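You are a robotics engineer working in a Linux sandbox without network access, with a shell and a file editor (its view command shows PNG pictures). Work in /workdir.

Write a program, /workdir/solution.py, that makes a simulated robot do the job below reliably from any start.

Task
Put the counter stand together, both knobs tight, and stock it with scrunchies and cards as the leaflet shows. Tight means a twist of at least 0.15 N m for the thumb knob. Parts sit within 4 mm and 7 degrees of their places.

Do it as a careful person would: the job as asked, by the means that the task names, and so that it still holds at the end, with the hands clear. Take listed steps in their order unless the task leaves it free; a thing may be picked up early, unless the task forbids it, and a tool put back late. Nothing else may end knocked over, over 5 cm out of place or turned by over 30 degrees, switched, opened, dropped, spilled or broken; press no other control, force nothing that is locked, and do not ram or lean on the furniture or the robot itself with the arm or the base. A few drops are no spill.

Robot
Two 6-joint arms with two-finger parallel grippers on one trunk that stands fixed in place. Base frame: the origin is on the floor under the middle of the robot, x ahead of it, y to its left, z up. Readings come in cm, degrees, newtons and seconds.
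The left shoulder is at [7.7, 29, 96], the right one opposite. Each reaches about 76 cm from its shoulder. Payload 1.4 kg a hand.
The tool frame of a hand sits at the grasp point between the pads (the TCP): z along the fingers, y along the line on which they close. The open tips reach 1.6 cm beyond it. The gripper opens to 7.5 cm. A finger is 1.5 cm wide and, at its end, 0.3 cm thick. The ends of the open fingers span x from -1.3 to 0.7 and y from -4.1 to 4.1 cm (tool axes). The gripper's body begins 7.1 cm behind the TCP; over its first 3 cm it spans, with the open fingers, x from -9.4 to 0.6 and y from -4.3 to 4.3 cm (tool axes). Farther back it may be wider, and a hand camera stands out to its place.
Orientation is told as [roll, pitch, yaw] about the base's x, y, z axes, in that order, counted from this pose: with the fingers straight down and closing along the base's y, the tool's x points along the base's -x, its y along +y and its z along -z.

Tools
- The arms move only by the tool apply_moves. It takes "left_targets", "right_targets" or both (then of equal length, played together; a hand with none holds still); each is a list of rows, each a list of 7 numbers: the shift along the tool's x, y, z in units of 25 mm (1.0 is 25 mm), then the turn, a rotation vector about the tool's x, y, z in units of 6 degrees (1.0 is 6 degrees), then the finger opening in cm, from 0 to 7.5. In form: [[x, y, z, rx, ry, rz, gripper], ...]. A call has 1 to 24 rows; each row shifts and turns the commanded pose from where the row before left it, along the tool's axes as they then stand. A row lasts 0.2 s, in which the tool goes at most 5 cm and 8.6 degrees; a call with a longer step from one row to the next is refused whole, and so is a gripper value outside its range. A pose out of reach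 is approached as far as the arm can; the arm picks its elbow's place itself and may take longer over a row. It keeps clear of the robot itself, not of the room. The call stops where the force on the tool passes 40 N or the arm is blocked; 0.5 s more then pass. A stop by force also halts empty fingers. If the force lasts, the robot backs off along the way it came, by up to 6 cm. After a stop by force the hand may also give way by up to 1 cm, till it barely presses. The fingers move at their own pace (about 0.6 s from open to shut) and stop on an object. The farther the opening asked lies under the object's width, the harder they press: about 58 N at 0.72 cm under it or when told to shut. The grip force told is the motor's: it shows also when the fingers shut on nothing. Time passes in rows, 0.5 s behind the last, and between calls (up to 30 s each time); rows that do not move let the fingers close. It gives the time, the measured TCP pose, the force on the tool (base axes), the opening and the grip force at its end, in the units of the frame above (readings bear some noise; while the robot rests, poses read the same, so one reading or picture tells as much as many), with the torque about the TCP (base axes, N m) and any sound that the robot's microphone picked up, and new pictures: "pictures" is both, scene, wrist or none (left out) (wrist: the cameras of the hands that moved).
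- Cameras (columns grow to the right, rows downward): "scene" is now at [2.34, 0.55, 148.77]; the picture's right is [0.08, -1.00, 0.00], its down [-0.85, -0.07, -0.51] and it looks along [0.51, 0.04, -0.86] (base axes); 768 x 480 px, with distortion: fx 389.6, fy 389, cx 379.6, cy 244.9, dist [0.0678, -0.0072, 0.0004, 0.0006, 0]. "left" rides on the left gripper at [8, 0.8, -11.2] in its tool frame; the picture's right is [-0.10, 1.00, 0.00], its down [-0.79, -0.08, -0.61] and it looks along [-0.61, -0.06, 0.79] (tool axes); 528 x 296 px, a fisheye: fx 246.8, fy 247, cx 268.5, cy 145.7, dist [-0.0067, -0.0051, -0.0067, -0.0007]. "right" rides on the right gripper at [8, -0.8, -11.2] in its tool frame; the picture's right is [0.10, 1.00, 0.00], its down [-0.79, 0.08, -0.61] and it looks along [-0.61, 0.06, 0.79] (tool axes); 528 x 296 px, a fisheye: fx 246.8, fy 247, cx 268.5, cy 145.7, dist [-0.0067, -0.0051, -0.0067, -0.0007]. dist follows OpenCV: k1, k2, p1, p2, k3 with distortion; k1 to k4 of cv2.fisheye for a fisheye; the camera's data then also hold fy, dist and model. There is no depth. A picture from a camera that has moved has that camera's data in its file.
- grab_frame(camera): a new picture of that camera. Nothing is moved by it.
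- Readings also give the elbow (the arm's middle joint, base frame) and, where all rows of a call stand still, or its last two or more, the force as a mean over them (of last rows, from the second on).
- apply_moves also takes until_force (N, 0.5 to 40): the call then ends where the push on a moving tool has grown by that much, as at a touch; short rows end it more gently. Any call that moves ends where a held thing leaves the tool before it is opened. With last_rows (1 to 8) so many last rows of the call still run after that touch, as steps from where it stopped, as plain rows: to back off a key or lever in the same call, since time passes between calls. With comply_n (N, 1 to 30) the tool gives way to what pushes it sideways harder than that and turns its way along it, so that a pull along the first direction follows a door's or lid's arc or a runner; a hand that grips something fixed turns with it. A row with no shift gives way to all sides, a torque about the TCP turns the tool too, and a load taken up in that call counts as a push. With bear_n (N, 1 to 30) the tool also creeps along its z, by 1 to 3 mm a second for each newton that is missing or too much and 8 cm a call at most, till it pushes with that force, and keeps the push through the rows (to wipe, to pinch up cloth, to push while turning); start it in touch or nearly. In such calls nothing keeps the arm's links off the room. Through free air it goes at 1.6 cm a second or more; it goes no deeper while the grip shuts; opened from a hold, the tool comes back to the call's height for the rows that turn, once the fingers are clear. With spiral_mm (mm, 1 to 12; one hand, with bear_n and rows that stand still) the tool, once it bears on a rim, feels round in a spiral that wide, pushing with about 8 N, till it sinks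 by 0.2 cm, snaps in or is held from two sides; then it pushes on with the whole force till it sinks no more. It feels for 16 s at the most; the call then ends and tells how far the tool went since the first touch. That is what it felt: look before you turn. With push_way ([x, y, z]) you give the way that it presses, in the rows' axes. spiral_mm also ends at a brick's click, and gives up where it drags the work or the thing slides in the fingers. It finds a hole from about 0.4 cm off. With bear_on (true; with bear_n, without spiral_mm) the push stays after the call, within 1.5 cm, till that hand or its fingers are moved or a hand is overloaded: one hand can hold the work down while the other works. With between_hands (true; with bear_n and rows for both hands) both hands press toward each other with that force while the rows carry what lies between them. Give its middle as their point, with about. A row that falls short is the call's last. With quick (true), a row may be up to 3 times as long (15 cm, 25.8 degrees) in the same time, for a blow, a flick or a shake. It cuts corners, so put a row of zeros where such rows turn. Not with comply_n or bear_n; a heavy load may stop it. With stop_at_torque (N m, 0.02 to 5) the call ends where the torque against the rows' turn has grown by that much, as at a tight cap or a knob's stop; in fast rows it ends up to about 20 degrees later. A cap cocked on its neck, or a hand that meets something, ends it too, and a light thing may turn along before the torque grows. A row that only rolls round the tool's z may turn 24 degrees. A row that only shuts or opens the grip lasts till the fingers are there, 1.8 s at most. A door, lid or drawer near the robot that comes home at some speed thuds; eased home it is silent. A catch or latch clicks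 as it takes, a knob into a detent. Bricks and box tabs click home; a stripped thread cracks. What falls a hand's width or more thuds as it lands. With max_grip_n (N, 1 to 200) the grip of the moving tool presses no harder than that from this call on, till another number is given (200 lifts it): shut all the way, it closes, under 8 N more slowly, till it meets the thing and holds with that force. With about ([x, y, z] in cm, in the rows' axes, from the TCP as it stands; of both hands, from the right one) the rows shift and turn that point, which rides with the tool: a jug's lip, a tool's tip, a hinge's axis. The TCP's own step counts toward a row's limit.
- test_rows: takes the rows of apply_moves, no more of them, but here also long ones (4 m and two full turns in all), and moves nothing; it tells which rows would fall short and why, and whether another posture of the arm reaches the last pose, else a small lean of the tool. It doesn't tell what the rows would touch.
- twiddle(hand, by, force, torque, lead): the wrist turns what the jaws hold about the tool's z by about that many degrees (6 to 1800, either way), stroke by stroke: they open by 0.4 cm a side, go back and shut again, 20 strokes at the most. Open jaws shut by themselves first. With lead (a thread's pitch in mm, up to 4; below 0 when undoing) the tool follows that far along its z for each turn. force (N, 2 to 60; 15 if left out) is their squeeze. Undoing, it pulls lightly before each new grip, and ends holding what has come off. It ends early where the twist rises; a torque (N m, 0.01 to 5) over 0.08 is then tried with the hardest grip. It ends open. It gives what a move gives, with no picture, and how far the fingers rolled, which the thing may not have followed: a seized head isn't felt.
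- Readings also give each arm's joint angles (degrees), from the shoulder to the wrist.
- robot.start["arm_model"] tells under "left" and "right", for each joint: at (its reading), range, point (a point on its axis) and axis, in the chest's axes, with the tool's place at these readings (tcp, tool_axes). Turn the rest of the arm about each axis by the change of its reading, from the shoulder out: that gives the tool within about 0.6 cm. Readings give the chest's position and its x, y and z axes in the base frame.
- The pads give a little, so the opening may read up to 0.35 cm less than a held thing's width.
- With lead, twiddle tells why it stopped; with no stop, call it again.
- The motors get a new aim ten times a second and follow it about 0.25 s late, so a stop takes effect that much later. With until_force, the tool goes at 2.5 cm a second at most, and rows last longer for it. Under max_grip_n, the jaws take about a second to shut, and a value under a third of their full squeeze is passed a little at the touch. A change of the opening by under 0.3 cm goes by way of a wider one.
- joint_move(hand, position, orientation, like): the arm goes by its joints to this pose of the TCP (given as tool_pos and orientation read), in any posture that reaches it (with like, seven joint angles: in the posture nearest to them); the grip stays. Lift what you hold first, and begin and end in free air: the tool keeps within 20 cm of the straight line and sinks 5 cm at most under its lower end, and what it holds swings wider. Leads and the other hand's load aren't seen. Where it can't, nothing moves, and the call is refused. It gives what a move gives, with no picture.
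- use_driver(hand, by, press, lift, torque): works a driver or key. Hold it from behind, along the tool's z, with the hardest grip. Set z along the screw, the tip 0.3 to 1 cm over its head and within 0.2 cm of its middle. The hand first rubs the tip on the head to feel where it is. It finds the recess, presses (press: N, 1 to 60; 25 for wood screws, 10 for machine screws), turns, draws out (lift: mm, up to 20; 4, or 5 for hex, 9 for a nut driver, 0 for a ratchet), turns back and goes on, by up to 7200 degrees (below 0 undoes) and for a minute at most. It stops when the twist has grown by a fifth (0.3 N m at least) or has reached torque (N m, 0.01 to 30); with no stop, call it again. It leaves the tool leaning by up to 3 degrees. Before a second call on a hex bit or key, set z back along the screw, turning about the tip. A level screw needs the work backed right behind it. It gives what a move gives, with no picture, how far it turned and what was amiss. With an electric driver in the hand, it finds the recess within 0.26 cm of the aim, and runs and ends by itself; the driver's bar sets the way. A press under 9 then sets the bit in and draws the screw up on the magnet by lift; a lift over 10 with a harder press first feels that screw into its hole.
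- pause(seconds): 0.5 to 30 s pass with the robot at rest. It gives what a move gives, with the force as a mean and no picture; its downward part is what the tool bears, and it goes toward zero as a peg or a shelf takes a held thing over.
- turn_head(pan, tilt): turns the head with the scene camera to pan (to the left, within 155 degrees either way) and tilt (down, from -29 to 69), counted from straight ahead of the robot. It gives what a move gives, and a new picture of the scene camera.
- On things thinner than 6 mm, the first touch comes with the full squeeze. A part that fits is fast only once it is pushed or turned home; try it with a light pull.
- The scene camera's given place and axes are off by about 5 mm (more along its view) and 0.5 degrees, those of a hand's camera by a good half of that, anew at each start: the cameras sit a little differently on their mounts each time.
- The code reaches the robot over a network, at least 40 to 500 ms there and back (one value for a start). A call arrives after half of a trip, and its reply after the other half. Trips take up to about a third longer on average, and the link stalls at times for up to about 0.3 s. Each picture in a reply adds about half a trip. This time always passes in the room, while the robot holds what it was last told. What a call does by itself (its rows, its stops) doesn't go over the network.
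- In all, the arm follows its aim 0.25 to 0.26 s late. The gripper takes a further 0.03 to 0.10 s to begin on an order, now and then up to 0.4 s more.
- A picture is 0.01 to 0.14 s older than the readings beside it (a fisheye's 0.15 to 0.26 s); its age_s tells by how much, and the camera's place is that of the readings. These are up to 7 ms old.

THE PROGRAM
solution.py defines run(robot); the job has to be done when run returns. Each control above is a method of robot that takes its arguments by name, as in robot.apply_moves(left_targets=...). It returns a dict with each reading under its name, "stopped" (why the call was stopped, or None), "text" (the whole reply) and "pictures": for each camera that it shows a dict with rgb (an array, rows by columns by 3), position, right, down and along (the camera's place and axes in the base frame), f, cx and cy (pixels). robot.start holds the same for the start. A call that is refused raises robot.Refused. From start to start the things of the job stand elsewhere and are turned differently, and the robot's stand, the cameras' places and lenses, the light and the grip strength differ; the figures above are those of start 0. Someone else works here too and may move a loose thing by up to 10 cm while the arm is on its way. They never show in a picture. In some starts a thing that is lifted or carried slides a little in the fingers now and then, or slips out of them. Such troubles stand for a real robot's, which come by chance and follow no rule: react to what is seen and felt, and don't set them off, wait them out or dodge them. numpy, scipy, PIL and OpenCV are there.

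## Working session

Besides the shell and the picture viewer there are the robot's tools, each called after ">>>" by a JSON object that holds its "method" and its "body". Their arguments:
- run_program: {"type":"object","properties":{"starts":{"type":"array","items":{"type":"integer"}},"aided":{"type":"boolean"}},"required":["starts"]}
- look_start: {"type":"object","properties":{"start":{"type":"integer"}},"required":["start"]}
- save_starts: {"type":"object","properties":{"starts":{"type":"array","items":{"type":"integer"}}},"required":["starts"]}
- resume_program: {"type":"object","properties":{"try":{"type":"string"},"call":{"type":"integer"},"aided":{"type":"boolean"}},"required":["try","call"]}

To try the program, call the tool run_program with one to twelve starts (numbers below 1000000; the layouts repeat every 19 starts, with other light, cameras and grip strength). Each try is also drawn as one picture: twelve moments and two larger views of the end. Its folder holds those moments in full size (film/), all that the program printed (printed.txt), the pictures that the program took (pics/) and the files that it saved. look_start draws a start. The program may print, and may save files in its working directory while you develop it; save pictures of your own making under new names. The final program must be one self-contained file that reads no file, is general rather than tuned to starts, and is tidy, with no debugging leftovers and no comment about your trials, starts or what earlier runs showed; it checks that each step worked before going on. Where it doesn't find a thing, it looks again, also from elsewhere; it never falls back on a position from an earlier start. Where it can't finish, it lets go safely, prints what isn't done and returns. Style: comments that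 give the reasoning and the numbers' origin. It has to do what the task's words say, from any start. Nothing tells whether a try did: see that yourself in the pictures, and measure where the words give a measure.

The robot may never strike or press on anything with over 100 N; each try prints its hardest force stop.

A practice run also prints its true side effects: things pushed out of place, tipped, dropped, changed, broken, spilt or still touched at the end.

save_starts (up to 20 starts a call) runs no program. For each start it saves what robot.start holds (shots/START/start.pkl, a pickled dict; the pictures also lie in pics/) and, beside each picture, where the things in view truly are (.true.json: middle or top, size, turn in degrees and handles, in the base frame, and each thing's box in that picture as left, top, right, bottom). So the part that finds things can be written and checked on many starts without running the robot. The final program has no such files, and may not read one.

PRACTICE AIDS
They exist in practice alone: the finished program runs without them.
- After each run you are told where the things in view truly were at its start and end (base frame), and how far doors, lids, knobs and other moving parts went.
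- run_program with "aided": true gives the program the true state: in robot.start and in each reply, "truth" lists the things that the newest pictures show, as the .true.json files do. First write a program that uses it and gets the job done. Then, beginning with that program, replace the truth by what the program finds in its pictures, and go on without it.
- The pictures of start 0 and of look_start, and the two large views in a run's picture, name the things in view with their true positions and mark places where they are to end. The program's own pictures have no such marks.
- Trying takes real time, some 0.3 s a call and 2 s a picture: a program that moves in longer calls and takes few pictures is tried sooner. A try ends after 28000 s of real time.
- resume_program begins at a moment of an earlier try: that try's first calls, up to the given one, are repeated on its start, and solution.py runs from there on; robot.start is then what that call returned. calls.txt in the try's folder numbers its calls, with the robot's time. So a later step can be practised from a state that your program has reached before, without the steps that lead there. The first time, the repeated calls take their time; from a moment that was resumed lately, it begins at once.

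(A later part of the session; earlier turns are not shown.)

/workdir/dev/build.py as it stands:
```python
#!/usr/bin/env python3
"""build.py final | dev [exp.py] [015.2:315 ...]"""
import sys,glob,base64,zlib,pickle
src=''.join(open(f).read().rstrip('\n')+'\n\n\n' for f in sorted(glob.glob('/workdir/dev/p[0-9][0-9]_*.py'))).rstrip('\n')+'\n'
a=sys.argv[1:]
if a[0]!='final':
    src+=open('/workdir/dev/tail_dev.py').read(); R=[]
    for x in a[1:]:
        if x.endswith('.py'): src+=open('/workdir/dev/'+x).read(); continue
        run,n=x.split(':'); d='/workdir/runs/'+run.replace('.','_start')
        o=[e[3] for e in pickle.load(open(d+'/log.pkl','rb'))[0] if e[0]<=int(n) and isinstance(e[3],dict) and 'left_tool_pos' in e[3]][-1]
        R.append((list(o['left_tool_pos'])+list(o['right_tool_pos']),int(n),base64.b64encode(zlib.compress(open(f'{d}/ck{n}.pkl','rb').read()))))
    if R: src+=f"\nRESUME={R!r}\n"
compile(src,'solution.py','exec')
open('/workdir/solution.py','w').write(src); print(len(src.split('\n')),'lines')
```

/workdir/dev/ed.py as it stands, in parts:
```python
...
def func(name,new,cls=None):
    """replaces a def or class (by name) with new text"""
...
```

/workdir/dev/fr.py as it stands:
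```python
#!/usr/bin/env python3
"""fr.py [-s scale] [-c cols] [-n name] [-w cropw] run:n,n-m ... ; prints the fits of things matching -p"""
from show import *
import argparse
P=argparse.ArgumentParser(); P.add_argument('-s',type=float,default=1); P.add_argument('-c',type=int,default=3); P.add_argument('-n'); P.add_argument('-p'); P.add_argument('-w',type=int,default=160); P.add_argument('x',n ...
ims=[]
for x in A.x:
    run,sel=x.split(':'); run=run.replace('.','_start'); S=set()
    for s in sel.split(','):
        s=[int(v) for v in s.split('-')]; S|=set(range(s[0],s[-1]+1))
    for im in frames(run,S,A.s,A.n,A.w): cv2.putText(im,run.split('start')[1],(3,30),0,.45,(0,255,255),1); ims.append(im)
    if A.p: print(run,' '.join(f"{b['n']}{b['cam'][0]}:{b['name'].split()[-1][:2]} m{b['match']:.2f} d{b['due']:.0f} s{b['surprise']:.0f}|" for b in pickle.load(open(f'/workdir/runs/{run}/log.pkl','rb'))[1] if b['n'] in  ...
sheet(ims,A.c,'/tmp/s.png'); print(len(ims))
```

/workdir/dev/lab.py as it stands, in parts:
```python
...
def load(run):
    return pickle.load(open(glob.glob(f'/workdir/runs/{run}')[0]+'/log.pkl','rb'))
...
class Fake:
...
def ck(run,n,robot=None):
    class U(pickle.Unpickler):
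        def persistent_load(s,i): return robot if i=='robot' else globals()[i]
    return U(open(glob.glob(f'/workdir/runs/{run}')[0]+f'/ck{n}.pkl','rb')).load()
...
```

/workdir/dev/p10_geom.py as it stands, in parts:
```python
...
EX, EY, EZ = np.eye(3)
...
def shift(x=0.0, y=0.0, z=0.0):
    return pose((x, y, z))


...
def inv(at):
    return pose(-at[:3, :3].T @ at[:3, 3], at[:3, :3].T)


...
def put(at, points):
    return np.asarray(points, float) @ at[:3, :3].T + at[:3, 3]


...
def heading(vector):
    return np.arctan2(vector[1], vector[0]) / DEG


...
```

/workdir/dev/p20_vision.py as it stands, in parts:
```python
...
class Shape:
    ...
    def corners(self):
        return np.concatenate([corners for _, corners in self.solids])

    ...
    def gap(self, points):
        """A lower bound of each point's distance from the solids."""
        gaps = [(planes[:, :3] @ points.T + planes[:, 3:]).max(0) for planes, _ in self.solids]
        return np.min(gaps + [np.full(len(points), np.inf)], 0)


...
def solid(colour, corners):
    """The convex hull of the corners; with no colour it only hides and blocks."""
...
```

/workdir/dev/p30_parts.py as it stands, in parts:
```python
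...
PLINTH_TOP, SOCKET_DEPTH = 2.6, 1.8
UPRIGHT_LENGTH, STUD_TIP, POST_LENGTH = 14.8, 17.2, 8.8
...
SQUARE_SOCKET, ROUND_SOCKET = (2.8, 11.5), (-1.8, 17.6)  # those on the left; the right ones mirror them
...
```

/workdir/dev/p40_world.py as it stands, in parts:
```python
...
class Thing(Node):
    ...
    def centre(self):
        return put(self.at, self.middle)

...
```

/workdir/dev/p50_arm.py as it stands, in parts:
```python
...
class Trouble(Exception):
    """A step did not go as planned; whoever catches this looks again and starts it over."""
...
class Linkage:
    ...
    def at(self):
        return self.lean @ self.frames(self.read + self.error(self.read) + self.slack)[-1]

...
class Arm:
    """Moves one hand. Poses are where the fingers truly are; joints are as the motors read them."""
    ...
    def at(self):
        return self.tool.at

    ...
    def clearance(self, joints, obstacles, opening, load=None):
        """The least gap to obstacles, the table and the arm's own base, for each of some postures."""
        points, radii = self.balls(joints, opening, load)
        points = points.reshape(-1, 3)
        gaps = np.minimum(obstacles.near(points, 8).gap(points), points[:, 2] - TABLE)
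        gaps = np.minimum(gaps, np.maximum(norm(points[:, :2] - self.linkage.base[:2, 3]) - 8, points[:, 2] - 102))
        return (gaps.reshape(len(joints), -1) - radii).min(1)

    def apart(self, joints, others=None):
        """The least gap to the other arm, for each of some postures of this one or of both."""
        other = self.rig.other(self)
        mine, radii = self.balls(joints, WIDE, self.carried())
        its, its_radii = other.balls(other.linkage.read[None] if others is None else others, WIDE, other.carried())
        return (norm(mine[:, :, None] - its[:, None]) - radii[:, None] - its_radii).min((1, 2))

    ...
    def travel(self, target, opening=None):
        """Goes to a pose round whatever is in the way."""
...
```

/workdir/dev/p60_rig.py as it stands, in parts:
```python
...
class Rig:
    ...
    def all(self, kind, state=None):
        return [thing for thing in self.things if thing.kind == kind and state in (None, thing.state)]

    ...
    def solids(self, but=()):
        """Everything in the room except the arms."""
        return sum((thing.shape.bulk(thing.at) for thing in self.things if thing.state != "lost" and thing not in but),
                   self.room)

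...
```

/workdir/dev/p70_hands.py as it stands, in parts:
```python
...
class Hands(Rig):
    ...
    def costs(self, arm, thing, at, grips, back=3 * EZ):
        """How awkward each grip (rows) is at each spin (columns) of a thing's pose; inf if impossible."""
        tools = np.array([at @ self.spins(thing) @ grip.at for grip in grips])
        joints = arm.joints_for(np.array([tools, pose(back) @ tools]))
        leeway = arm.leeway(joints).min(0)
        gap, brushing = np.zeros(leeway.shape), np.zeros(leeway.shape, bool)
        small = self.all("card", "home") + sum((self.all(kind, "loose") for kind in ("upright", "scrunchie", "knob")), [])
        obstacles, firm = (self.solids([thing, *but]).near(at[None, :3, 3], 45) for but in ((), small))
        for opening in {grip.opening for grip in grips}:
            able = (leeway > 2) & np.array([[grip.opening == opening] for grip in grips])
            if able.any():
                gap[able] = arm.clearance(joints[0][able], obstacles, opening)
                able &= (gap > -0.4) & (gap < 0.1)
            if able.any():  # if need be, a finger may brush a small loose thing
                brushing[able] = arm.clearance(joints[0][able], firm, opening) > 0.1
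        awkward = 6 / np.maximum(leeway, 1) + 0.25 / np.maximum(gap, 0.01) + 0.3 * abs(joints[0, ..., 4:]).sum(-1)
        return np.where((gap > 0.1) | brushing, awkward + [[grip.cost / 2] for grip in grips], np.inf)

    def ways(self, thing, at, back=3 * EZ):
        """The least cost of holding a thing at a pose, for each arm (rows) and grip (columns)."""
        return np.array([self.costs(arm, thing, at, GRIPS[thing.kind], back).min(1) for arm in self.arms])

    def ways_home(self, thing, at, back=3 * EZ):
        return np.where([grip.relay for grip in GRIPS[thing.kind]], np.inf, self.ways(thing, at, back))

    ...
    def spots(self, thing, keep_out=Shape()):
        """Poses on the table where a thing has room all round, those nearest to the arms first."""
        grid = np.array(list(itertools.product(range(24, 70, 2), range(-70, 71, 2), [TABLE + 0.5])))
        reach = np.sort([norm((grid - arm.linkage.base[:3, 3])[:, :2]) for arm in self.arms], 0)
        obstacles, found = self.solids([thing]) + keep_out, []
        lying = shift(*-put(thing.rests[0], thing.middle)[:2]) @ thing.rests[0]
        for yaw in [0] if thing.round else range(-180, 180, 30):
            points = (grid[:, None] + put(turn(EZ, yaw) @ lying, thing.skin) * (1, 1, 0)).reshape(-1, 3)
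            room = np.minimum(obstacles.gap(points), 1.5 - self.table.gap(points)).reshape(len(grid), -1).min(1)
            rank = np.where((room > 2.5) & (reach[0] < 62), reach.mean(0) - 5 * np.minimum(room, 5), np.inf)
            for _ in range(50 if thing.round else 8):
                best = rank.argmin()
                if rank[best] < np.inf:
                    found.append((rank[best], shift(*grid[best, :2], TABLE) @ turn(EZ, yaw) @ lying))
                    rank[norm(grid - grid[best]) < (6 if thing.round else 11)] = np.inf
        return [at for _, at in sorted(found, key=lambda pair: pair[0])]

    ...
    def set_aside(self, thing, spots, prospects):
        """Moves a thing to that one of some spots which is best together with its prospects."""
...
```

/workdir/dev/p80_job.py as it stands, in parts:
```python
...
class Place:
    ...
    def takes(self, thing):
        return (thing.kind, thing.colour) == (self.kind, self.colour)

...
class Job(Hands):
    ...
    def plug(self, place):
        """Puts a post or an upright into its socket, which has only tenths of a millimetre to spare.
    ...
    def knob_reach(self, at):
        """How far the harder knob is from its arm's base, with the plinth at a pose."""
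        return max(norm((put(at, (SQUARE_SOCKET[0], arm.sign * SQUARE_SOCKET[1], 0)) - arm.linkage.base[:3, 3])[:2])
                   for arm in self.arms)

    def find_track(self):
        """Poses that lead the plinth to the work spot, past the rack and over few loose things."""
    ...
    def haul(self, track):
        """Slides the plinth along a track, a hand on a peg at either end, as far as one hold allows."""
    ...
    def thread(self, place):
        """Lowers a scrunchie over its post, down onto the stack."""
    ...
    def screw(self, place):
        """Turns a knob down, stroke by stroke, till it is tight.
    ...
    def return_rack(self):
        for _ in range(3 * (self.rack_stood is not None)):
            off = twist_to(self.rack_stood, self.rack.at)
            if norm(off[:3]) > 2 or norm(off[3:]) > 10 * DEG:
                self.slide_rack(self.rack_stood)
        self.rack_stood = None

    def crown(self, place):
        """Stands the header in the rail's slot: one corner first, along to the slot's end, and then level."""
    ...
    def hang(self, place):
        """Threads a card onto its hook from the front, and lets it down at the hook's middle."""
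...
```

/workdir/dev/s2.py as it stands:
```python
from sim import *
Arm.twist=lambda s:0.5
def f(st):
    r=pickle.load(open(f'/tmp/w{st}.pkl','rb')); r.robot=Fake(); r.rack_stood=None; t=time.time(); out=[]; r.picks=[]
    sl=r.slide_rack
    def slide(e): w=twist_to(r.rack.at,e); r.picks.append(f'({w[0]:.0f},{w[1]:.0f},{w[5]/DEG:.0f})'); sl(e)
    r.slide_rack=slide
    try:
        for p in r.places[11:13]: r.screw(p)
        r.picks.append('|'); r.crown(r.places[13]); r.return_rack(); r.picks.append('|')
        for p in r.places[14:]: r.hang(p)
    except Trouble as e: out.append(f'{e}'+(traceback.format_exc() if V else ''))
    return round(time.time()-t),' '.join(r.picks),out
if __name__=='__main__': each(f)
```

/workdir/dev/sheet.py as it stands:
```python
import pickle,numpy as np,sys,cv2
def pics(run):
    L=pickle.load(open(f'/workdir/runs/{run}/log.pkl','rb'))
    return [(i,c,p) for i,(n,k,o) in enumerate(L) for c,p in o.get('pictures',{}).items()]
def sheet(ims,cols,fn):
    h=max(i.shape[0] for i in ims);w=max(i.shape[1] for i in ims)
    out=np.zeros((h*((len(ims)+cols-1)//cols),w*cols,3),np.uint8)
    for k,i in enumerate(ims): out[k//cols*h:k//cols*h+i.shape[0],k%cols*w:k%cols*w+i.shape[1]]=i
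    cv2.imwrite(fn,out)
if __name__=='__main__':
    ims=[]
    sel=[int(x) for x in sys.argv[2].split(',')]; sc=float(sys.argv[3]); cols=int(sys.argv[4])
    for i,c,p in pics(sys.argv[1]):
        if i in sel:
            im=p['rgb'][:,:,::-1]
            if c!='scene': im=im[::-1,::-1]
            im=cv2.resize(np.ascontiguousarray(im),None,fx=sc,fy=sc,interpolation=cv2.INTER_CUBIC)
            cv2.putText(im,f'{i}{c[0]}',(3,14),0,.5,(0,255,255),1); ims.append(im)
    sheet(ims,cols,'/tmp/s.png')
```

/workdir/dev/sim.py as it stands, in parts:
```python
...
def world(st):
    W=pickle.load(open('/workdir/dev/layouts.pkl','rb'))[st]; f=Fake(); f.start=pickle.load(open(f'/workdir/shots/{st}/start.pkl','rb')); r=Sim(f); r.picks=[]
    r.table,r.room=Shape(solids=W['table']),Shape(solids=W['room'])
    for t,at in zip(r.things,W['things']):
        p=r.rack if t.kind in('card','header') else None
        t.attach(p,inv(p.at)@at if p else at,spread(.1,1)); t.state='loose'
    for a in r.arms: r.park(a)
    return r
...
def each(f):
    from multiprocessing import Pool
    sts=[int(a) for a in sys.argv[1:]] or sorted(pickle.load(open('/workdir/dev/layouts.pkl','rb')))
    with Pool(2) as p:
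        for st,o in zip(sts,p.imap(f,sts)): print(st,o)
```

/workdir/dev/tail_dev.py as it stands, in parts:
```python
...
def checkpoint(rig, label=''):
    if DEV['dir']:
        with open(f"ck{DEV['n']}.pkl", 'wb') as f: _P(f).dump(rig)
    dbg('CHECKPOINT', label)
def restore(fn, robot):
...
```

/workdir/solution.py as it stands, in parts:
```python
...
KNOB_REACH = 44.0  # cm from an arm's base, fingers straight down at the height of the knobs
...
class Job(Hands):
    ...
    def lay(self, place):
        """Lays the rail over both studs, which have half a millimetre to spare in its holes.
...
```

View /tmp/s.png

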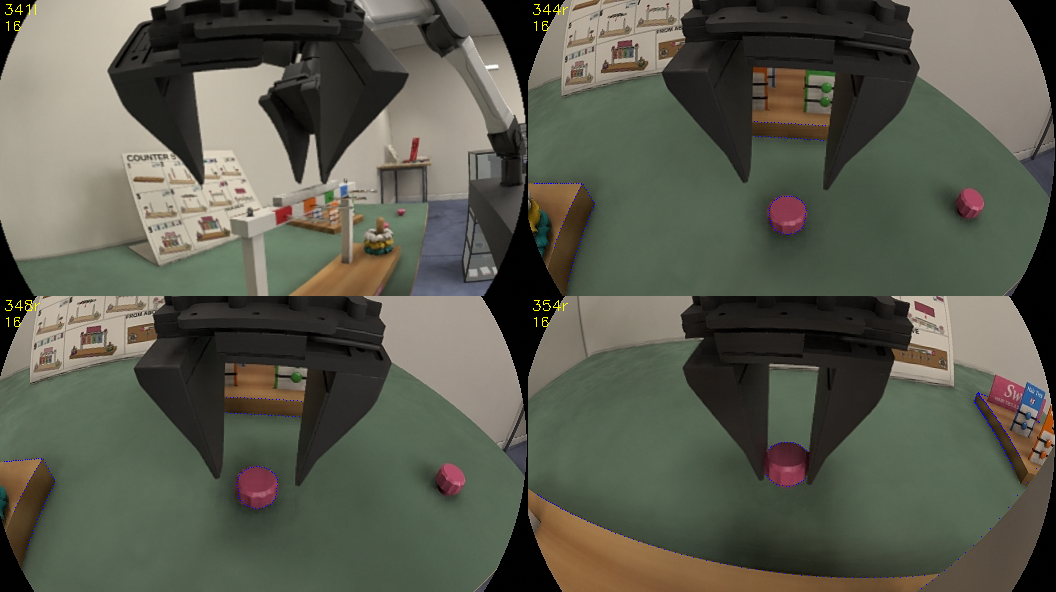

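```bash
cd /workdir/dev; export OMP_NUM_THREADS=1; ./E <<'E'
sub('''            if able.any():
                gap[able] = arm.clearance(joints[0][able], obstacles, opening)
''','''            if able.any():
                gap[able] = np.minimum(arm.clearance(joints[0][able], obstacles, opening),
                                       arm.clearance(joints[1][able], obstacles, opening) - 0.3)
''')
sub('''        obstacles, found = self.solids([thing]) + keep_out, []
''','''        corners = put(self.plinth.at, self.plinth.shape.corners())
        behind_the_stand = solid(None, np.r_[corners, corners + 60 * EX])
        obstacles, found = self.solids([thing]) + keep_out + behind_the_stand, []
''')
E
python3 - <<'E'
from sim import *
for st in range(19):
    r=pickle.load(open(f'/tmp/w{st}.pkl','rb')); xs=np.arange(15,40,.5)
    print(st,[xs[r.table.gap(np.array([(x,y,80) for x in xs]))<0][0] for y in (-20,0,20)],round(r.plinth.at[0,3]-5.5),[t.at[:2,3].round().tolist() for t in r.all('knob')])
E
timeout 400 python3 s2.py
```

```text
0 [np.float64(30.0), np.float64(30.0), np.float64(30.0)] 32 [[40.0, -32.0], [62.0, -51.0]]
1 [np.float64(30.0), np.float64(30.0), np.float64(30.0)] 34 [[39.0, -38.0], [44.0, 30.0]]
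2 [np.float64(31.0), np.float64(31.0), np.float64(31.0)] 34 [[68.0, -33.0], [34.0, -30.0]]
3 [np.float64(25.5), np.float64(25.5), np.float64(25.5)] 34 [[34.0, -35.0], [27.0, -22.0]]
4 [np.float64(19.5), np.float64(19.5), np.float64(19.5)] 34 [[30.0, -26.0], [25.0, -22.0]]
5 [np.float64(21.0), np.float64(21.0), np.float64(21.0)] 34 [[34.0, -26.0], [25.0, -7.0]]
6 [np.float64(25.5), np.float64(25.5), np.float64(25.5)] 32 [[37.0, -22.0], [70.0, -13.0]]
7 [np.float64(30.0), np.float64(30.0), np.float64(30.0)] 34 [[59.0, -48.0], [44.0, -48.0]]
8 [np.float64(19.5), np.float64(19.5), np.float64(19.0)] 34 [[30.0, -18.0], [24.0, -29.0]]
9 [np.float64(30.0), np.float64(30.0), np.float64(30.0)] 32 [[72.0, -29.0], [40.0, -34.0]]
10 [np.float64(25.5), np.float64(25.5), np.float64(25.5)] 34 [[31.0, -26.0], [30.0, -56.0]]
11 [np.float64(24.5), np.float64(24.5), np.float64(24.5)] 34 [[52.0, -46.0], [42.0, -47.0]]
12 [np.float64(24.0), np.float64(24.0), np.float64(24.0)] 34 [[29.0, -20.0], [28.0, -6.0]]
13 [np.float64(24.0), np.float64(24.5), np.float64(25.0)] 32 [[42.0, -47.0], [51.0, -44.0]]
14 [np.float64(25.0), np.float64(25.0), np.float64(25.0)] 32 [[48.0, -41.0], [36.0, -40.0]]
15 [np.float64(30.0), np.float64(30.0), np.float64(30.0)] 32 [[36.0, -30.0], [34.0, -24.0]]
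16 [np.float64(29.5), np.float64(30.0), np.float64(30.0)] 34 [[38.0, -52.0], [41.0, -37.0]]
17 [np.float64(25.5), np.float64(25.5), np.float64(25.5)] 30 [[32.0, -19.0], [38.0, -26.0]]
18 [np.float64(25.5), np.float64(25.5), np.float64(25.5)] 34 [[30.0, -21.0], [34.0, -24.0]]
0 (11, 'knR knL knL knR knR knR | (-5,2,-32) caR heR (5,1,32) caR | caR caR caR caR', [])
1 (4, 'knL knL knR knR | (-2,-0,-8) caR heR (2,1,8) caR | caR caR caR caR', [])
2 (6, 'knL', ['no free way for the left arm'])
3 (6, 'knL knL knR knR | (-5,-1,-4) caR heR (5,1,4) caR | caR caR caR caR', [])
4 (5, 'knL knL knR knR | (-7,3,-4) caR heR (7,-2,4) caR | caR caR caR caR', [])
5 (5, 'knL knL knR knR | (-2,-0,-24) caR heR (2,1,24) caR | caR caR caR caR', [])
6 (9, 'knR knL knL knR knR knR | (-7,1,-8) caR heR (7,0,8) caR | caR caR caR caR', [])
7 (6, 'knR knL knL knR knR | (-4,3,-32) caR heR (5,-0,32) caR | caR caR caR caR', [])
8 (2, 'knL', ['no free way for the left arm'])
9 (13, 'knR knL knL knL knR knR knR | (-2,2,-28) caR heR (3,-1,28) caR | caR caR caR caR', [])
10 (8, 'knR knL knL knR knR | heR | caR caR caR caR', [])
11 (11, 'knR knL knL knR knR | (-5,0,-4) caR heR (5,-0,4) caR | caR caR caR caR', [])
12 (9, 'knL knL knR knR | (-12,6,-24) caR heR (13,-0,24) caR | caR caR caR caR', [])
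13 (6, 'knR knL knL knR knR | heR | caR caR caR caR', [])
14 (10, 'knR knL knL knR knR | (-6,-2,-20) caR heR (5,3,20) caR | caR caR caR caR', [])
15 (6, 'knL', ['no free way for the left arm'])
16 (6, 'knR knL knL knR knR | (-7,1,-32) caR heR (6,3,32) caR | caR caR caR caR', [])
17 (2, 'knL', ['no free way for the left arm'])
18 (6, 'knL knL knR knR | (-4,1,-4) caR heR (4,-1,4) caR | caR caR caR caR', [])
```

```bash
cd /workdir/dev; export OMP_NUM_THREADS=1; ./E <<'E'
func('make_way','''
    def outlook(self, thing, spots, end):
        """The prospects of some spots for a thing, once the plinth is at the end of its track."""
        places = [place for place in self.places if place.takes(thing) and not place.filled]
        leftmost = thing is max(self.all(thing.kind), key=lambda each: each.centre[1])
        now, self.plinth.local = self.plinth.local, end
        prospects = self.prospects(thing, spots, self.ways_home(thing, places[0 if leftmost else -1].at))
        self.plinth.local = now
        return prospects
''')
func('draw_near','''
    def draw_near(self):
        """The knobs are turned from straight above, which the arms can do only close to the robot."""
        for round_ in range(20):
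            if self.knob_reach(self.plinth.at) < KNOB_REACH and abs(heading(self.plinth.at[:, 0])) < 6:
                return
            track, swept, to_move = self.find_track()
            if round_ < 8:  # later the stand is between the arms, so each knob goes to its own side now
                to_move += [knob for knob in self.all("knob", "loose") if self.outlook(knob, [knob.at], track[-1])[0] == np.inf]
            if to_move:
                spots = self.spots(to_move[0], swept)
                self.set_aside(to_move[0], spots, np.minimum(self.outlook(to_move[0], spots, track[-1]), 50))
            else:
                self.haul(track)
        raise Trouble("the plinth does not come near")
''')
E
cat > s1.py <<'E'
from sim import *
Arm.twist=lambda s:0.5
def f(st):
    r=world(st); t=time.time(); out=[]
    try:
        for p in r.places[:4]: r.plug(p)
        r.picks=[]; r.draw_near(); r.picks.append('|'); out.append([t.at[:2,3].round().astype(int).tolist() for t in r.all('knob')])
        for p in r.places[4:10]: r.thread(p)
        r.picks.append('|')
        r.lay(r.places[10])
        r.robot=None; pickle.dump(r,open(f'/tmp/w{st}.pkl','wb')); r.robot=Fake()
        for p in r.places[11:13]: r.screw(p)
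        r.picks.append('|'); r.crown(r.places[13]); r.return_rack(); r.picks.append('|')
        for p in r.places[14:]: r.hang(p)
    except Trouble as e: out.append(f'{e}'+(traceback.format_exc() if V else ''))
    return round(time.time()-t),' '.join(f'{k}{n if (n:=len(list(g)))>1 else ""}' for k,g in itertools.groupby(r.picks)),out
if __name__=='__main__': each(f)
E
timeout 550 python3 s1.py
```

```text
0 (22, 'raR knR2 upL upR poL poR | scL6 | raR knR knL2 knR2 | caR heR caR | caR4', [[[40, -32], [34, -64]]])
1 (16, 'raL scL knL knR knL poL poR | scL7 | raL knL3 knR2 | caR heR caR | caR4', [[[34, 62], [44, 30]]])
2 (14, 'raR knR2 poL poR | scL8 | raR knL', [[[36, -56], [34, -30]], 'no free way for the left arm'])
3 (13, 'raR poL poR | scL8 | raR knL2 knR2 | caR heR caR | caR4', [[[34, -35], [27, -22]]])
4 (12, 'raR poL poR | scL6 | raR knL2 knR2 | caR heR caR | caR4', [[[30, -26], [25, -22]]])
5 (12, 'raR poL poR | scL6 | raR knL2 knR2 | caR heR caR | caR4', [[[34, -26], [25, -7]]])
6 (18, 'raR knR poL poR | scL6 | raR knR knL2 knR2 | caR heR caR | caR4', [[[37, -22], [36, -52]]])
7 (20, 'raR poL poR | scL6 | raR knR knL2 knR2 | caR heR caR | caR4', [[[59, -48], [44, -48]]])
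8 (12, 'raR knR poL poR | scL6 | raR knL', [[[30, -18], [24, -29]], 'no free way for the left arm'])
9 (22, 'raL scL knR knL knR knL poL poR | scL7 | raL knL3 knR | caR heR caR | caR4', [[[46, 32], [48, 44]]])
10 (19, 'raR knR upL upR upL upR | scL7 | raR knR knL2 knR2 | heR | caR4', [[[31, -26], [30, -56]]])
11 (17, 'raR poL poR | scL7 | raR knR knL2 knR2 | caR heR caR | caR4', [[[52, -46], [42, -47]]])
12 (17, 'raR knL poL poR | scL6 | raR knL2 knR2 | caR heR caR | caR4', [[[29, -20], [28, -6]]])
13 (19, 'raL knR2 poL poR | scL6 | raL knL2 knR2 | heR | caR4', [[[28, 4], [28, -8]]])
14 (19, 'raR poL poR | scL6 | raR knR knL2 knR2 | caR heR caR | caR4', [[[48, -41], [36, -40]]])
15 (19, 'raR scL knR2 poL poR | scL8 | raR knL', [[[36, -30], [34, -24]], 'no free way for the left arm'])
16 (30, 'raR scR knR6 poL poR | scL4 scR scL2 | raR knR knL2 knR2 | caR heR caR | caR4', [[[38, -52], [34, -38]]])
17 (11, 'raR poL poR | scL7 | raR knL', [[[32, -19], [38, -26]], 'no free way for the left arm'])
18 (16, 'raR knR poL poR | scL8 | raR knL2 knR2 | caR heR caR | caR4', [[[30, -21], [34, -24]]])
```

```bash
cd /workdir/dev; export OMP_NUM_THREADS=1; ./E <<'E'
func('outlook','''
    def outlook(self, thing, spots, end):
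        """The prospects of some spots for a thing, once the plinth is at the end of its track."""
        leftmost = thing is max(self.all(thing.kind), key=lambda each: each.centre[1])
        place = [place for place in self.places if place.takes(thing)][0 if leftmost else -1]
        now, self.plinth.local = self.plinth.local, end
        goal = end @ RAIL_SEAT @ place.local if place.base is self.rail else place.at
        prospects = self.prospects(thing, spots, self.ways_home(thing, goal))
        self.plinth.local = now
        return prospects
''')
sub('''self.plinth, shift(SQUARE_SOCKET[0], 0, floor + UPRIGHT_LENGTH)))''','''self.plinth, RAIL_SEAT))''')
sub('''
# From the leaflet: which hook''','''RAIL_SEAT = shift(SQUARE_SOCKET[0], 0, PLINTH_TOP - SOCKET_DEPTH + UPRIGHT_LENGTH)

# From the leaflet: which hook''')
sub('''    def travel(self, target, opening=None):''','''    def travel(self, target, opening=None, right_of_way=True):''')
sub('''        if self.apart(goal[None])[0] < 4:
''','''        if right_of_way and self.apart(np.linspace(self.linkage.read, goal, 9)[1:]).min() < 4:
''')
sub('''            arm.travel(target)

    def locate''','''            arm.travel(target, right_of_way=False)

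    def locate''')
E
timeout 550 python3 s1.py
```

```text
0 (24, 'raR knL knR upL upR poL poR | scL6 | raR knL2 knR2 | caR heR caR | caR4', [[[34, 50], [40, -32]]])
1 (14, 'raL scL knL poL poR | scL7 | raL knL2 knR2 | caR heR caR | caR4', [[[39, -38], [44, 30]]])
2 (18, 'raR knL knR poL poR | scL8 | raR knL2 knR2 | caR heR caR | caR4', [[[36, -56], [34, 28]]])
3 (15, 'raR poL poR | scL8 | raR knL2 knR2 | caR heR caR | caR4', [[[34, -35], [27, -22]]])
4 (14, 'raR poL poR | scL6 | raR knL2 knR2 | caR heR caR | caR4', [[[30, -26], [25, -22]]])
5 (15, 'raR poL poR | scL6 | raR knL2 knR2 | caR heR caR | caR4', [[[34, -26], [25, -7]]])
6 (13, 'raR knR poL poR | scL6 | raR knL', [[[37, -22], [28, 6]], 'no free way for the left arm'])
7 (21, 'raR knR knL poL poR | scL6 | raR knL2 knR2 | caR heR caR | caR4', [[[36, 56], [44, -48]]])
8 (12, 'raR knR poL poR | scL6 | raR knL', [[[30, 6], [24, -29]], 'no free way for the left arm'])
9 (23, 'raL scL knR knL poL poR | scL7 | raL knL2 knR2 | caR heR caR | caR4', [[[46, 32], [40, -34]]])
10 (19, 'raR knL upL upR upL upR | scL7 | raR knL2 knR2 | heR | caR4', [[[31, -26], [36, 30]]])
11 (18, 'raR knR poL poR | scL7 | raR knL2 knR2 | caR heR caR | caR4', [[[28, -6], [42, -47]]])
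12 (19, 'raR knL poL poR | scL6 | raR knL2 knR2 | caR heR caR | caR4', [[[29, -20], [34, 38]]])
13 (19, 'raL knR poL poR | scL6 | raL knL2 knR2 | heR | caR4', [[[42, -47], [28, 4]]])
14 (14, 'raR knR poL poR | scL6 | raR knL', [[[48, -41], [28, 6]], 'no free way for the left arm'])
15 (20, 'raR scL knL knR poL poR | scL8 | raR knL2 knR2 | caR heR caR | caR4', [[[34, 54], [36, -30]]])
16 (23, 'raR scR knR poL poR | scL4 scR scL2 | raR knL2 knR2 | caR heR caR | caR4', [[[38, -52], [36, 30]]])
17 (17, 'raR poL poR | scL7 | raR knL2 knR2 | caR heR caR | caR4', [[[32, -19], [38, -26]]])
18 (20, 'raR knL poL poR | scL8 | raR knL2 knR2 | caR heR caR | caR4', [[[30, -21], [28, 12]]])
```

```bash
cd /workdir/dev; export OMP_NUM_THREADS=1; ./E <<'E'
func('prospects','''
    def prospects(self, thing, spots, onward, handy=True):
        """For each spot, the cost of taking a thing on from there, if need be by way of handier spots."""
        there = np.reshape([self.ways(thing, at, 4 * EZ) for at in spots], (-1, *onward.shape))
        costs = np.where(handy, (there + onward).min((1, 2)), np.inf)
        for _ in range(2):
            onward = (there + costs[:, None, None] + 10).min(0, initial=np.inf)
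            costs = np.minimum(costs, (there + onward).min((1, 2)))
        return costs
''')
sub('''        goal = end @ RAIL_SEAT @ place.local if place.base is self.rail else place.at
        prospects = self.prospects(thing, spots, self.ways_home(thing, goal))
''','''        goal, handy = place.at, True
        if thing.kind == "knob":  # it has to lie on its own side, where the hand is clear of the hooks
            goal = end @ RAIL_SEAT @ place.local
            handy = [(inv(end) @ at)[1, 3] * np.sign(place.local[1, 3]) > 18 for at in spots]
        prospects = self.prospects(thing, spots, self.ways_home(thing, goal), handy)
''')
E
(timeout 550 python3 s1.py > /tmp/s1.txt 2>&1 &); ./build.py dev
```

```text
2241 lines
```

>>> {"method": "run_program", "body": {"starts": [2,8,12,16], "aided": true}}

```text
start 2: the program ran to its end; ended at 264 s after 158 calls; force stops 0; side effects: none; picture: runs/033_start2/film.png
truly, at the start (base frame, cm): stand plinth middle [58.5, 2.9, 75.3], turned -91.0 degrees; stand upright middle [34.8, 21.4, 74.8], turned 108.0 degrees; scrunchie post middle [48.4, 18.4, 78.4], turned -80.0 degrees; stand upright middle [42.7, 19.6, 74.8], turned 81.0 degrees; scrunchie post middle [49.3, 8.5, 78.4], turned -81.0 degrees; hook rail middle [43.8, -7.4, 75.3], turned -89.0 degrees; header card middle [56.9, -30.8, 77.6], turned -89.0 degrees; hang card middle [48.4, -35.1, 78.8], turned -89.0 degrees; hang card middle [41.6, -26.9, 78.8], turned -89.0 degrees; hang card middle [41.8, -35.3, 78.8], turned -89.0 degrees; hang card middle [48.2, -26.7, 78.8], turned -89.0 degrees; stand scrunchie middle [56.2, 52.5, 74.7], turned -40.0 degrees; stand scrunchie middle [38.3, 36.2, 74.7], turned -157.0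 degrees; stand scrunchie middle [71.6, 34.3, 74.7], turned -112.0 degrees; stand scrunchie middle [46.5, 48.5, 74.7], turned -1.0 degrees; stand scrunchie middle [73.7, 47.8, 74.7], turned -117.0 degrees
truly, at the end (base frame, cm): stand plinth middle [57.2, 3.0, 75.3], turned -91.0 degrees; stand upright middle [60.2, 14.4, 83.4], turned -1.0 degrees; scrunchie post middle [55.6, 20.6, 79.2], turned -83.0 degrees; stand upright middle [59.9, -8.5, 83.4], turned -1.0 degrees; scrunchie post middle [55.2, -14.6, 79.2], turned -109.0 degrees; hook rail middle [46.4, -49.9, 75.3], turned 150.0 degrees; header card middle [56.9, -30.8, 77.6], turned -89.0 degrees; hang card middle [48.4, -35.1, 78.8], turned -89.0 degrees; hang card middle [41.6, -26.9, 78.8], turned -89.0 degrees; hang card middle [41.8, -35.3, 78.8], turned -89.0 degrees; hang card middle [48.2, -26.7, 78.8], turned -89.0 degrees; stand scrunchie middle [56.2, 52.5, 74.7], turned -40.0 degrees; stand scrunchie middle [38.3, 36.2, 74.7], turned -157.0 degrees; stand scrunchie middle [71.6, 34.3, 74.7], turned -112.0 degrees; stand scrunchie middle [46.5, 48.5, 74.7], turned -1.0 degrees; stand scrunchie middle [73.7, 47.8, 74.7], turned -117.0 degrees

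start 8: the program ran to its end; ended at 254 s after 153 calls; force stops 0; side effects: none; picture: runs/033_start8/film.png
truly, at the start (base frame, cm): stand plinth middle [51.8, -1.0, 75.3], turned -84.0 degrees; stand upright middle [23.3, 12.6, 74.8], turned 91.0 degrees; scrunchie post middle [39.6, 16.7, 78.4], turned -109.0 degrees; stand upright middle [32.9, 13.8, 74.8], turned 96.0 degrees; scrunchie post middle [41.6, 10.0, 78.4], turned -92.0 degrees; hook rail middle [33.3, -10.0, 75.3], turned -90.0 degrees; header card middle [49.6, -36.9, 77.6], turned -103.0 degrees; hang card middle [40.3, -39.1, 78.8], turned -103.0 degrees; hang card middle [35.7, -29.4, 78.8], turned -103.0 degrees; hang card middle [33.8, -37.6, 78.8], turned -103.0 degrees; hang card middle [42.1, -30.9, 78.8], turned -103.0 degrees; stand scrunchie middle [50.5, 44.7, 74.7], turned -4.0 degrees; stand scrunchie middle [29.6, 28.0, 74.7], turned 32.0 degrees; stand scrunchie middle [62.7, 29.0, 74.7], turned 112.0 degrees; stand scrunchie middle [36.1, 47.6, 74.7], turned 64.0 degrees; stand scrunchie middle [67.5, 39.9, 74.7], turned -25.0 degrees
truly, at the end (base frame, cm): stand plinth middle [50.6, -1.1, 75.3], turned -84.0 degrees; stand upright middle [52.2, 10.6, 83.4], turned 4.0 degrees; scrunchie post middle [47.0, 16.2, 79.2], turned -104.0 degrees; stand upright middle [54.5, -12.3, 83.4], turned -85.0 degrees; scrunchie post middle [50.6, -18.8, 79.2], turned -129.0 degrees; hook rail middle [34.8, -51.6, 75.3], turned 150.0 degrees; header card middle [49.6, -36.9, 77.6], turned -103.0 degrees; hang card middle [40.3, -39.1, 78.8], turned -103.0 degrees; hang card middle [35.7, -29.4, 78.8], turned -103.0 degrees; hang card middle [33.8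, -37.6, 78.8], turned -103.0 degrees; hang card middle [42.1, -30.9, 78.8], turned -103.0 degrees; stand scrunchie middle [50.5, 44.7, 74.7], turned -4.0 degrees; stand scrunchie middle [29.6, 28.0, 74.7], turned 32.0 degrees; stand scrunchie middle [62.7, 29.0, 74.7], turned 112.0 degrees; stand scrunchie middle [36.1, 47.6, 74.7], turned 64.0 degrees; stand scrunchie middle [67.5, 39.9, 74.7], turned -25.0 degrees

start 12: the program ran to its end; ended at 1288 s after 656 calls; force stops 0; side effects: upright is still touched; picture: runs/033_start12/film.png
truly, at the start (base frame, cm): stand plinth middle [56.7, 12.6, 75.3], turned -92.0 degrees; stand upright middle [29.4, 26.4, 74.8], turned 79.0 degrees; scrunchie post middle [47.1, 28.8, 78.4], turned -72.0 degrees; stand upright middle [37.8, 28.9, 74.8], turned 78.0 degrees; scrunchie post middle [40.2, 17.1, 78.4], turned -83.0 degrees; hook rail middle [33.6, -0.4, 75.3], turned -113.0 degrees; header card middle [65.9, -24.8, 77.6], turned -60.0 degrees; hang card middle [60.5, -32.7, 78.8], turned -60.0 degrees; hang card middle [50.6, -28.8, 78.8], turned -60.0 degrees; hang card middle [54.8, -36.0, 78.8], turned -60.0 degrees; hang card middle [56.3, -25.5, 78.8], turned -60.0 degrees; stand scrunchie middle [60.4, 62.6, 74.7], turned 63.0 degrees; stand scrunchie middle [56.2, 39.2, 74.7], turned -3.0 degrees; stand scrunchie middle [67.3, 50.6, 74.7], turned 103.0 degrees; stand scrunchie middle [42.9, 58.4, 74.7], turned 6.0 degrees; stand scrunchie middle [55.9, 52.0, 74.7], turned -137.0 degrees
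truly, at the end (base frame, cm): stand plinth middle [41.5, 3.3, 75.3], turned -90.0 degrees; stand upright middle [44.4, 14.8, 83.4], turned -3.0 degrees; scrunchie post middle [39.6, -14.3, 79.2], turned -105.0 degrees; stand upright middle [44.1, -8.2, 83.4], turned -2.0 degrees; scrunchie post middle [39.9, 20.9, 79.2], turned -90.0 degrees; hook rail middle [41.5, 3.4, 90.9], turned -91.0 degrees; header card middle [65.9, -24.8, 77.6], turned -60.0 degrees; hang card middle [60.5, -32.7, 78.8], turned -60.0 degrees; hang card middle [50.6, -28.8, 78.8], turned -60.0 degrees; hang card middle [54.8, -36.0, 78.8], turned -60.0 degrees; hang card middle [56.3, -25.5, 78.8], turned -60.0 degrees; stand scrunchie middle [40.0, 21.0, 77.3], turned 19.0 degrees; stand scrunchie middle [40.2, 20.9, 78.7], turned -34.0 degrees; stand scrunchie middle [40.0, -14.4, 80.1], turned 57.0 degrees; stand scrunchie middle [39.7, -14.3, 77.3], turned -67.0 degrees; stand scrunchie middle [39.9, -14.4, 78.7], turned 162.0 degrees

start 16: the program ran to its end; ended at 1484 s after 841 calls; force stops 0; side effects: stand header on the floor; picture: runs/033_start16/film.png
truly, at the start (base frame, cm): stand plinth middle [64.5, -5.6, 75.3], turned -92.0 degrees; stand upright middle [33.5, 4.1, 74.8], turned 97.0 degrees; scrunchie post middle [54.3, 7.3, 78.4], turned -97.0 degrees; stand upright middle [44.6, 9.4, 74.8], turned 97.0 degrees; scrunchie post middle [49.6, -3.2, 78.4], turned -61.0 degrees; hook rail middle [41.9, -19.6, 75.3], turned -87.0 degrees; header card middle [69.6, -43.2, 77.6], turned -105.0 degrees; hang card middle [60.2, -45.1, 78.8], turned -105.0 degrees; hang card middle [56.0, -35.3, 78.8], turned -105.0 degrees; hang card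 middle [53.8, -43.4, 78.8], turned -105.0 degrees; hang card middle [62.3, -37.0, 78.8], turned -105.0 degrees; stand scrunchie middle [58.6, 30.4, 74.7], turned 115.0 degrees; stand scrunchie middle [45.9, 28.5, 74.7], turned 168.0 degrees; stand scrunchie middle [73.4, 25.6, 74.7], turned -55.0 degrees; stand scrunchie middle [68.9, 41.0, 74.7], turned -155.0 degrees; stand scrunchie middle [44.0, 40.6, 74.7], turned 54.0 degrees
truly, at the end (base frame, cm): stand plinth middle [40.3, 1.3, 75.3], turned -92.0 degrees; stand upright middle [43.5, 12.7, 83.4], turned -4.0 degrees; scrunchie post middle [39.1, 19.0, 79.2], turned -88.0 degrees; stand upright middle [42.7, -10.3, 83.4], turned -5.0 degrees; scrunchie post middle [38.0, -16.2, 79.2], turned -78.0 degrees; hook rail middle [40.4, 1.4, 90.9], turned -92.0 degrees; hang card middle [52.8, -38.8, 78.8], turned -138.0 degrees; hang card middle [54.5, -28.4, 78.8], turned -138.0 degrees; hang card middle [48.5, -33.8, 78.8], turned -138.0 degrees; hang card middle [58.9, -33.2, 78.8], turned -138.0 degrees; stand scrunchie middle [39.3, 18.8, 77.3], turned 84.0 degrees; stand scrunchie middle [39.3, 18.7, 78.7], turned 137.0 degrees; stand scrunchie middle [38.3, -16.2, 80.1], turned -81.0 degrees; stand scrunchie middle [38.2, -16.2, 77.3], turned 159.0 degrees; stand scrunchie middle [38.3, -16.3, 78.7], turned 8.0 degrees; stand scrunchie middle [39.4, 18.7, 80.1], turned -89.0 degrees
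```

```bash
cut -c1-150 /tmp/s1.txt | sed 's/| scL.*caR4//'; cd /workdir/runs; for d in 033*; do echo $d; grep -E "TROUBLE|Error|end$" $d/debug.txt | cut -c1-200; grep CHECKPOINT $d/debug.txt | tail -n +12 | sed 's/CHECKPOINT //' | tr '\n' ' '; echo; done
```

```text
0 (23, 'raR knL knR upL upR poL poR ', [[[34, 50], [40, -32]]])
1 (14, 'raL scL knL poL poR ', [[[39, -38], [44, 30]]])
2 (18, 'raR knL knR poL poR ', [[[36, -56], [34, 28]]])
3 (17, 'raR knL poL poR ', [[[34, -35], [36, 30]]])
4 (16, 'raR knL poL poR ', [[[30, -26], [36, 30]]])
5 (23, 'raR knL poL poR ', [[[34, -26], [32, 44]]])
6 (30, 'raR knR poL poR ', [[[37, -22], [28, 24]]])
7 (27, 'raR knR knL poL poR ', [[[36, 56], [44, -48]]])
8 (21, 'raR knL poL poR ', [[[36, 40], [24, -29]]])
9 (24, 'raL scL knR knL poL poR ', [[[46, 32], [40, -34]]])
10 (18, 'raR knL upL upR upL upR ', [[[31, -26], [36, 30]]])
11 (17, 'raR knR poL poR ', [[[28, 24], [42, -47]]])
12 (18, 'raR knL poL poR ', [[[29, -20], [34, 38]]])
13 (15, 'raL knR poL poR ', [[[42, -47], [28, 30]]])
14 (17, 'raR knR poL poR ', [[[48, -41], [28, 24]]])
15 (19, 'raR scL knL knR poL poR ', [[[34, 54], [36, -30]]])
16 (24, 'raR scR knR poL poR ', [[[38, -52], [36, 30]]])
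17 (20, 'raR knL poL poR ', [[[36, 42], [38, -26]]])
18 (17, 'raR knL poL poR ', [[[30, -21], [30, 54]]])
033_start12
[163 320s] TROUBLE no way to move the pink knob
[384 756s] TROUBLE the pink knob is not on its stud
[585 1125s] TROUBLE the pink knob is not where it was
[656 1288s] TROUBLE the pink knob is not on its stud
[656 1288s] CHECKPOINT end
[317 622s] rail [351 686s] left pink knob [388 764s] left pink knob [583 1122s] right pink knob [599 1157s] right pink knob [656 1288s] end 
033_start16
[171 308s] TROUBLE the pink knob is not where it was
[831 1464s] TROUBLE the pink header is not in the fingers
[841 1484s] TROUBLE the pink header is not where it was
[841 1484s] CHECKPOINT end
[340 623s] rail [376 688s] left pink knob [597 1073s] right pink knob [803 1409s] header [816 1433s] presented [839 1479s] header [839 1479s] presented [841 1484s] end 
033_start2
[156 260s] TROUBLE no way to move the pink knob
[158 264s] TROUBLE no way to move the pink knob
[158 264s] CHECKPOINT end

033_start8
[151 250s] TROUBLE no way to move the pink knob
[153 254s] TROUBLE no way to move the pink knob
[153 254s] CHECKPOINT end
```

```bash
cd /workdir/dev; export OMP_NUM_THREADS=1; python3 - <<'E'
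from lab import *
for run,n in(('033_start2',158),('033_start8',153)):
    r=ck(run,n)
    for t in r.all('knob'): print(t.at[:3,3],t.at[:3,2],r.ways(t,t.at,4*EZ).min(1))
E
python3 fr.py -s 1.4 -c 2 033.2:158 033.8:153; grep -v -E "rehearsed|CHECKP" ../runs/033_start12/debug.txt | sed -n '/^\[35[0-9]/,$p' | cut -c1-170 | head -70
```

```text
[ 67.73 -32.82  74.  ] [ 0. -0.  1.] [ inf 5.16]
[32.87  2.19 75.2 ] [0.71 0.71 0.  ] [inf inf]
[ 25.52 -29.52  74.  ] [-0.  0.  1.] [5.83 1.38]
[ 39.74 -14.03  75.2 ] [ 0.71 -0.71  0.  ] [inf inf]
2
[351 686s] rail [-0.11  0.01  0.02  0.05  1.99  0.05] [([41.5, 3.3, 90.9], [89.6, 92.3], -90.0)]
[362 710s] stroke left 29 0.0
[364 715s] knob [ 0.45 -0.01  1.86] []
[366 717s] knob [-0.21 -0.29  1.02] []
[371 729s]   pecked 0 [ 0.09 -0.04 -0.16]
[374 736s] knob [ 0.43 -0.11  0.67] []
[375 739s]   > apply_moves heard: thud
[384 756s] TROUBLE the pink knob is not on its stud
[399 793s] stroke left 28 3.67
[402 798s] knob [0.14 0.02 2.1 ] []
[404 801s] knob [-0.19 -0.24  1.27] []
[408 811s]   pecked 0 [-0.05  0.01 -0.06]
[411 818s] knob [ 0.07 -0.17  0.45] []
[432 856s] felt [0.04 0.07 0.06 0.08 0.07 0.09 0.1  0.08] [0.02 0.09 0.14]
[448 884s] felt [0.11 0.08 0.11 0.12 0.1  0.1  0.11 0.11] [-0.18 -0.01 -0.07]
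[463 911s] felt [0.09 0.11 0.13 0.08 0.1  0.1  0.09 0.12] [-0.28 -0.03 -0.05]
[479 939s] felt [0.07 0.1  0.1  0.1  0.1  0.1  0.1  0.12] [-0.17 -0.06  0.02]
[494 965s] felt [0.1  0.1  0.1  0.12 0.14 0.12 0.07 0.1 ] [-0.15  0.01 -0.1 ]
[510 992s] felt [0.11 0.07 0.1  0.12 0.09 0.07 0.1  0.13] [-0.21 -0.04  0.02]
[525 1019s] felt [0.09 0.1  0.11 0.09 0.1  0.08 0.15 0.09] [-0.11  0.03 -0.08]
[541 1048s] felt [0.1  0.1  0.11 0.13 0.06 0.09 0.1  0.12] [-0.06  0.02 -0.1 ]
[556 1074s] felt [0.07 0.1  0.11 0.12 0.1  0.1  0.07 0.09] [-0.14  0.04 -0.08]
[572 1102s] felt [0.09 0.09 0.1  0.1  0.12 0.1  0.14 0.25] [-0.13 -0.11 -0.06]
[580 1117s] felt [0.1  0.12 0.1  0.14 0.25 0.25 0.32 0.38] [-0.07 -0.11 -0.18]
[585 1125s] TROUBLE the pink knob is not where it was
[628 1227s] stroke right 31 0.0
[630 1232s] knob [0.35 0.34 2.37] []
[632 1234s] knob [-0.19 -0.06  1.62] []
[641 1257s]   pecked 0 [-0.08  0.06 -0.16]
[644 1265s] knob [-0.15 -0.1   0.67] []
[656 1288s] TROUBLE the pink knob is not on its stud
[656 1288s] cpu 53.52
```

View /tmp/s.png

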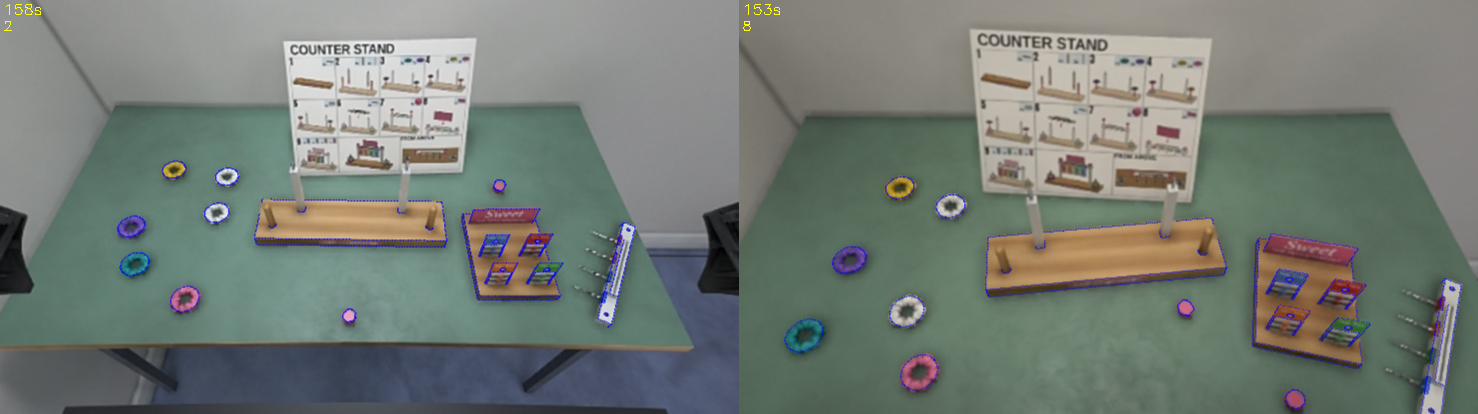

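```bash
cd /workdir/dev; export OMP_NUM_THREADS=1; python3 fr.py -s 2 -c 4 -n knob -w 190 -p knob,rail,upright 033.12:366,374,404,411,632,644,648,651; cp /tmp/s.png /tmp/s1.png; grep -v -E "rehearsed|CHECKP|felt" ../runs/033_start16/debug.txt | sed -n '/^\[38[0-9]/,$p' | cut -c1-250 | head -70; python3 fr.py -s 0.9 -c 3 -p header,rack 033.16:816-831
```

```text
033_start12 366l:ra m0.72 d72 s1| 366l:up m1.00 d8 s0| 366l:kn m0.97 d29 s0| 374l:ra m0.80 d46 s0| 374l:up m0.68 d15 s0| 374l:up m1.00 d39 s1| 374l:kn m0.59 d30 s0| 404l:ra m0.83 d117 s0| 404l:up m0.99 d28 s0| 404l:kn m0.69 d32 s0| 411l:ra m0.89 d51 s0| 411l:up m0.84 d34 s0| 411l:up m0.99 d50 s4| 411l:kn m0.58 d31 s0| 632r:ra m0.95 d163 s0| 632r:up m0.97 d43 s0| 632r:up m1.00 d36 s0| 632r:kn m0.82 d32 s0| 644r:ra m0.85 d91 s1| 644r:up m0.94 d17 s0| 644r:kn m0.85 d31 s0|
6
[388 713s] stroke left 30 0.0
[390 718s] knob [0.34 0.06 2.27] []
[392 720s] knob [-0.18 -0.2   1.24] []
[396 729s]   pecked 0 [ 0.04 -0.14 -0.05]
[399 736s] knob [ 0.47 -0.11  0.87] []
[403 746s] knob [0.18 0.12 1.28] []
[410 762s]   pecked 0 [ 0.13 -0.16 -0.09]
[413 770s] knob [ 0.46 -0.13  0.71] []
[417 780s] knob [-0.07 -0.04  0.76] []
[423 793s]   pecked 0 [ 0.02 -0.07 -0.09]
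[426 800s] knob [ 0.1  -0.07  0.51] []
[606 1089s] stroke right 27 0.0
[609 1097s] knob [-0.   -0.1   2.12] []
[611 1099s] knob [-0.47 -0.22  1.61] []
[617 1114s]   pecked 0 [ 0.07  0.18 -0.01]
[620 1121s] knob [ 0.07 -0.1   0.6 ] []
[812 1429s] slid green card [-6.76  2.52] -36.0 [0.11 0.2  0.17] [ 8.5 -3.3  1.8]
[816 1433s] rack [-0.36  0.43  0.01  0.04  0.03  2.73] [([61.7, -42.4, 77.6], [74.6, 80.6], -138.0), ([52.8, -38.8, 78.8], [74.6, 83.1], -138.0), ([54.5, -28.4, 78.8], [74.6, 83.1], -138.0), ([48.4, -33.7, 78.8], [74.6, 83.1], -138.0), ([58.9, -33.3,
[831 1464s] TROUBLE the pink header is not in the fingers
[833 1471s]   > apply_moves heard: thud, thud
[841 1484s] TROUBLE the pink header is not where it was
[841 1484s] cpu 47.18
033_start16 816r:ra m0.99 d152 s1| 819r:ra m0.94 d62 s13| 819r:he m0.99 d44 s0| 822r:ra m0.96 d66 s0| 822r:he m0.65 d44 s1| 830r:ra m0.98 d111 s1| 830r:he m0.44 d52 s0| 830r:he m0.42 d53 s0| 831l:ra m0.99 d73 s0|
5
```

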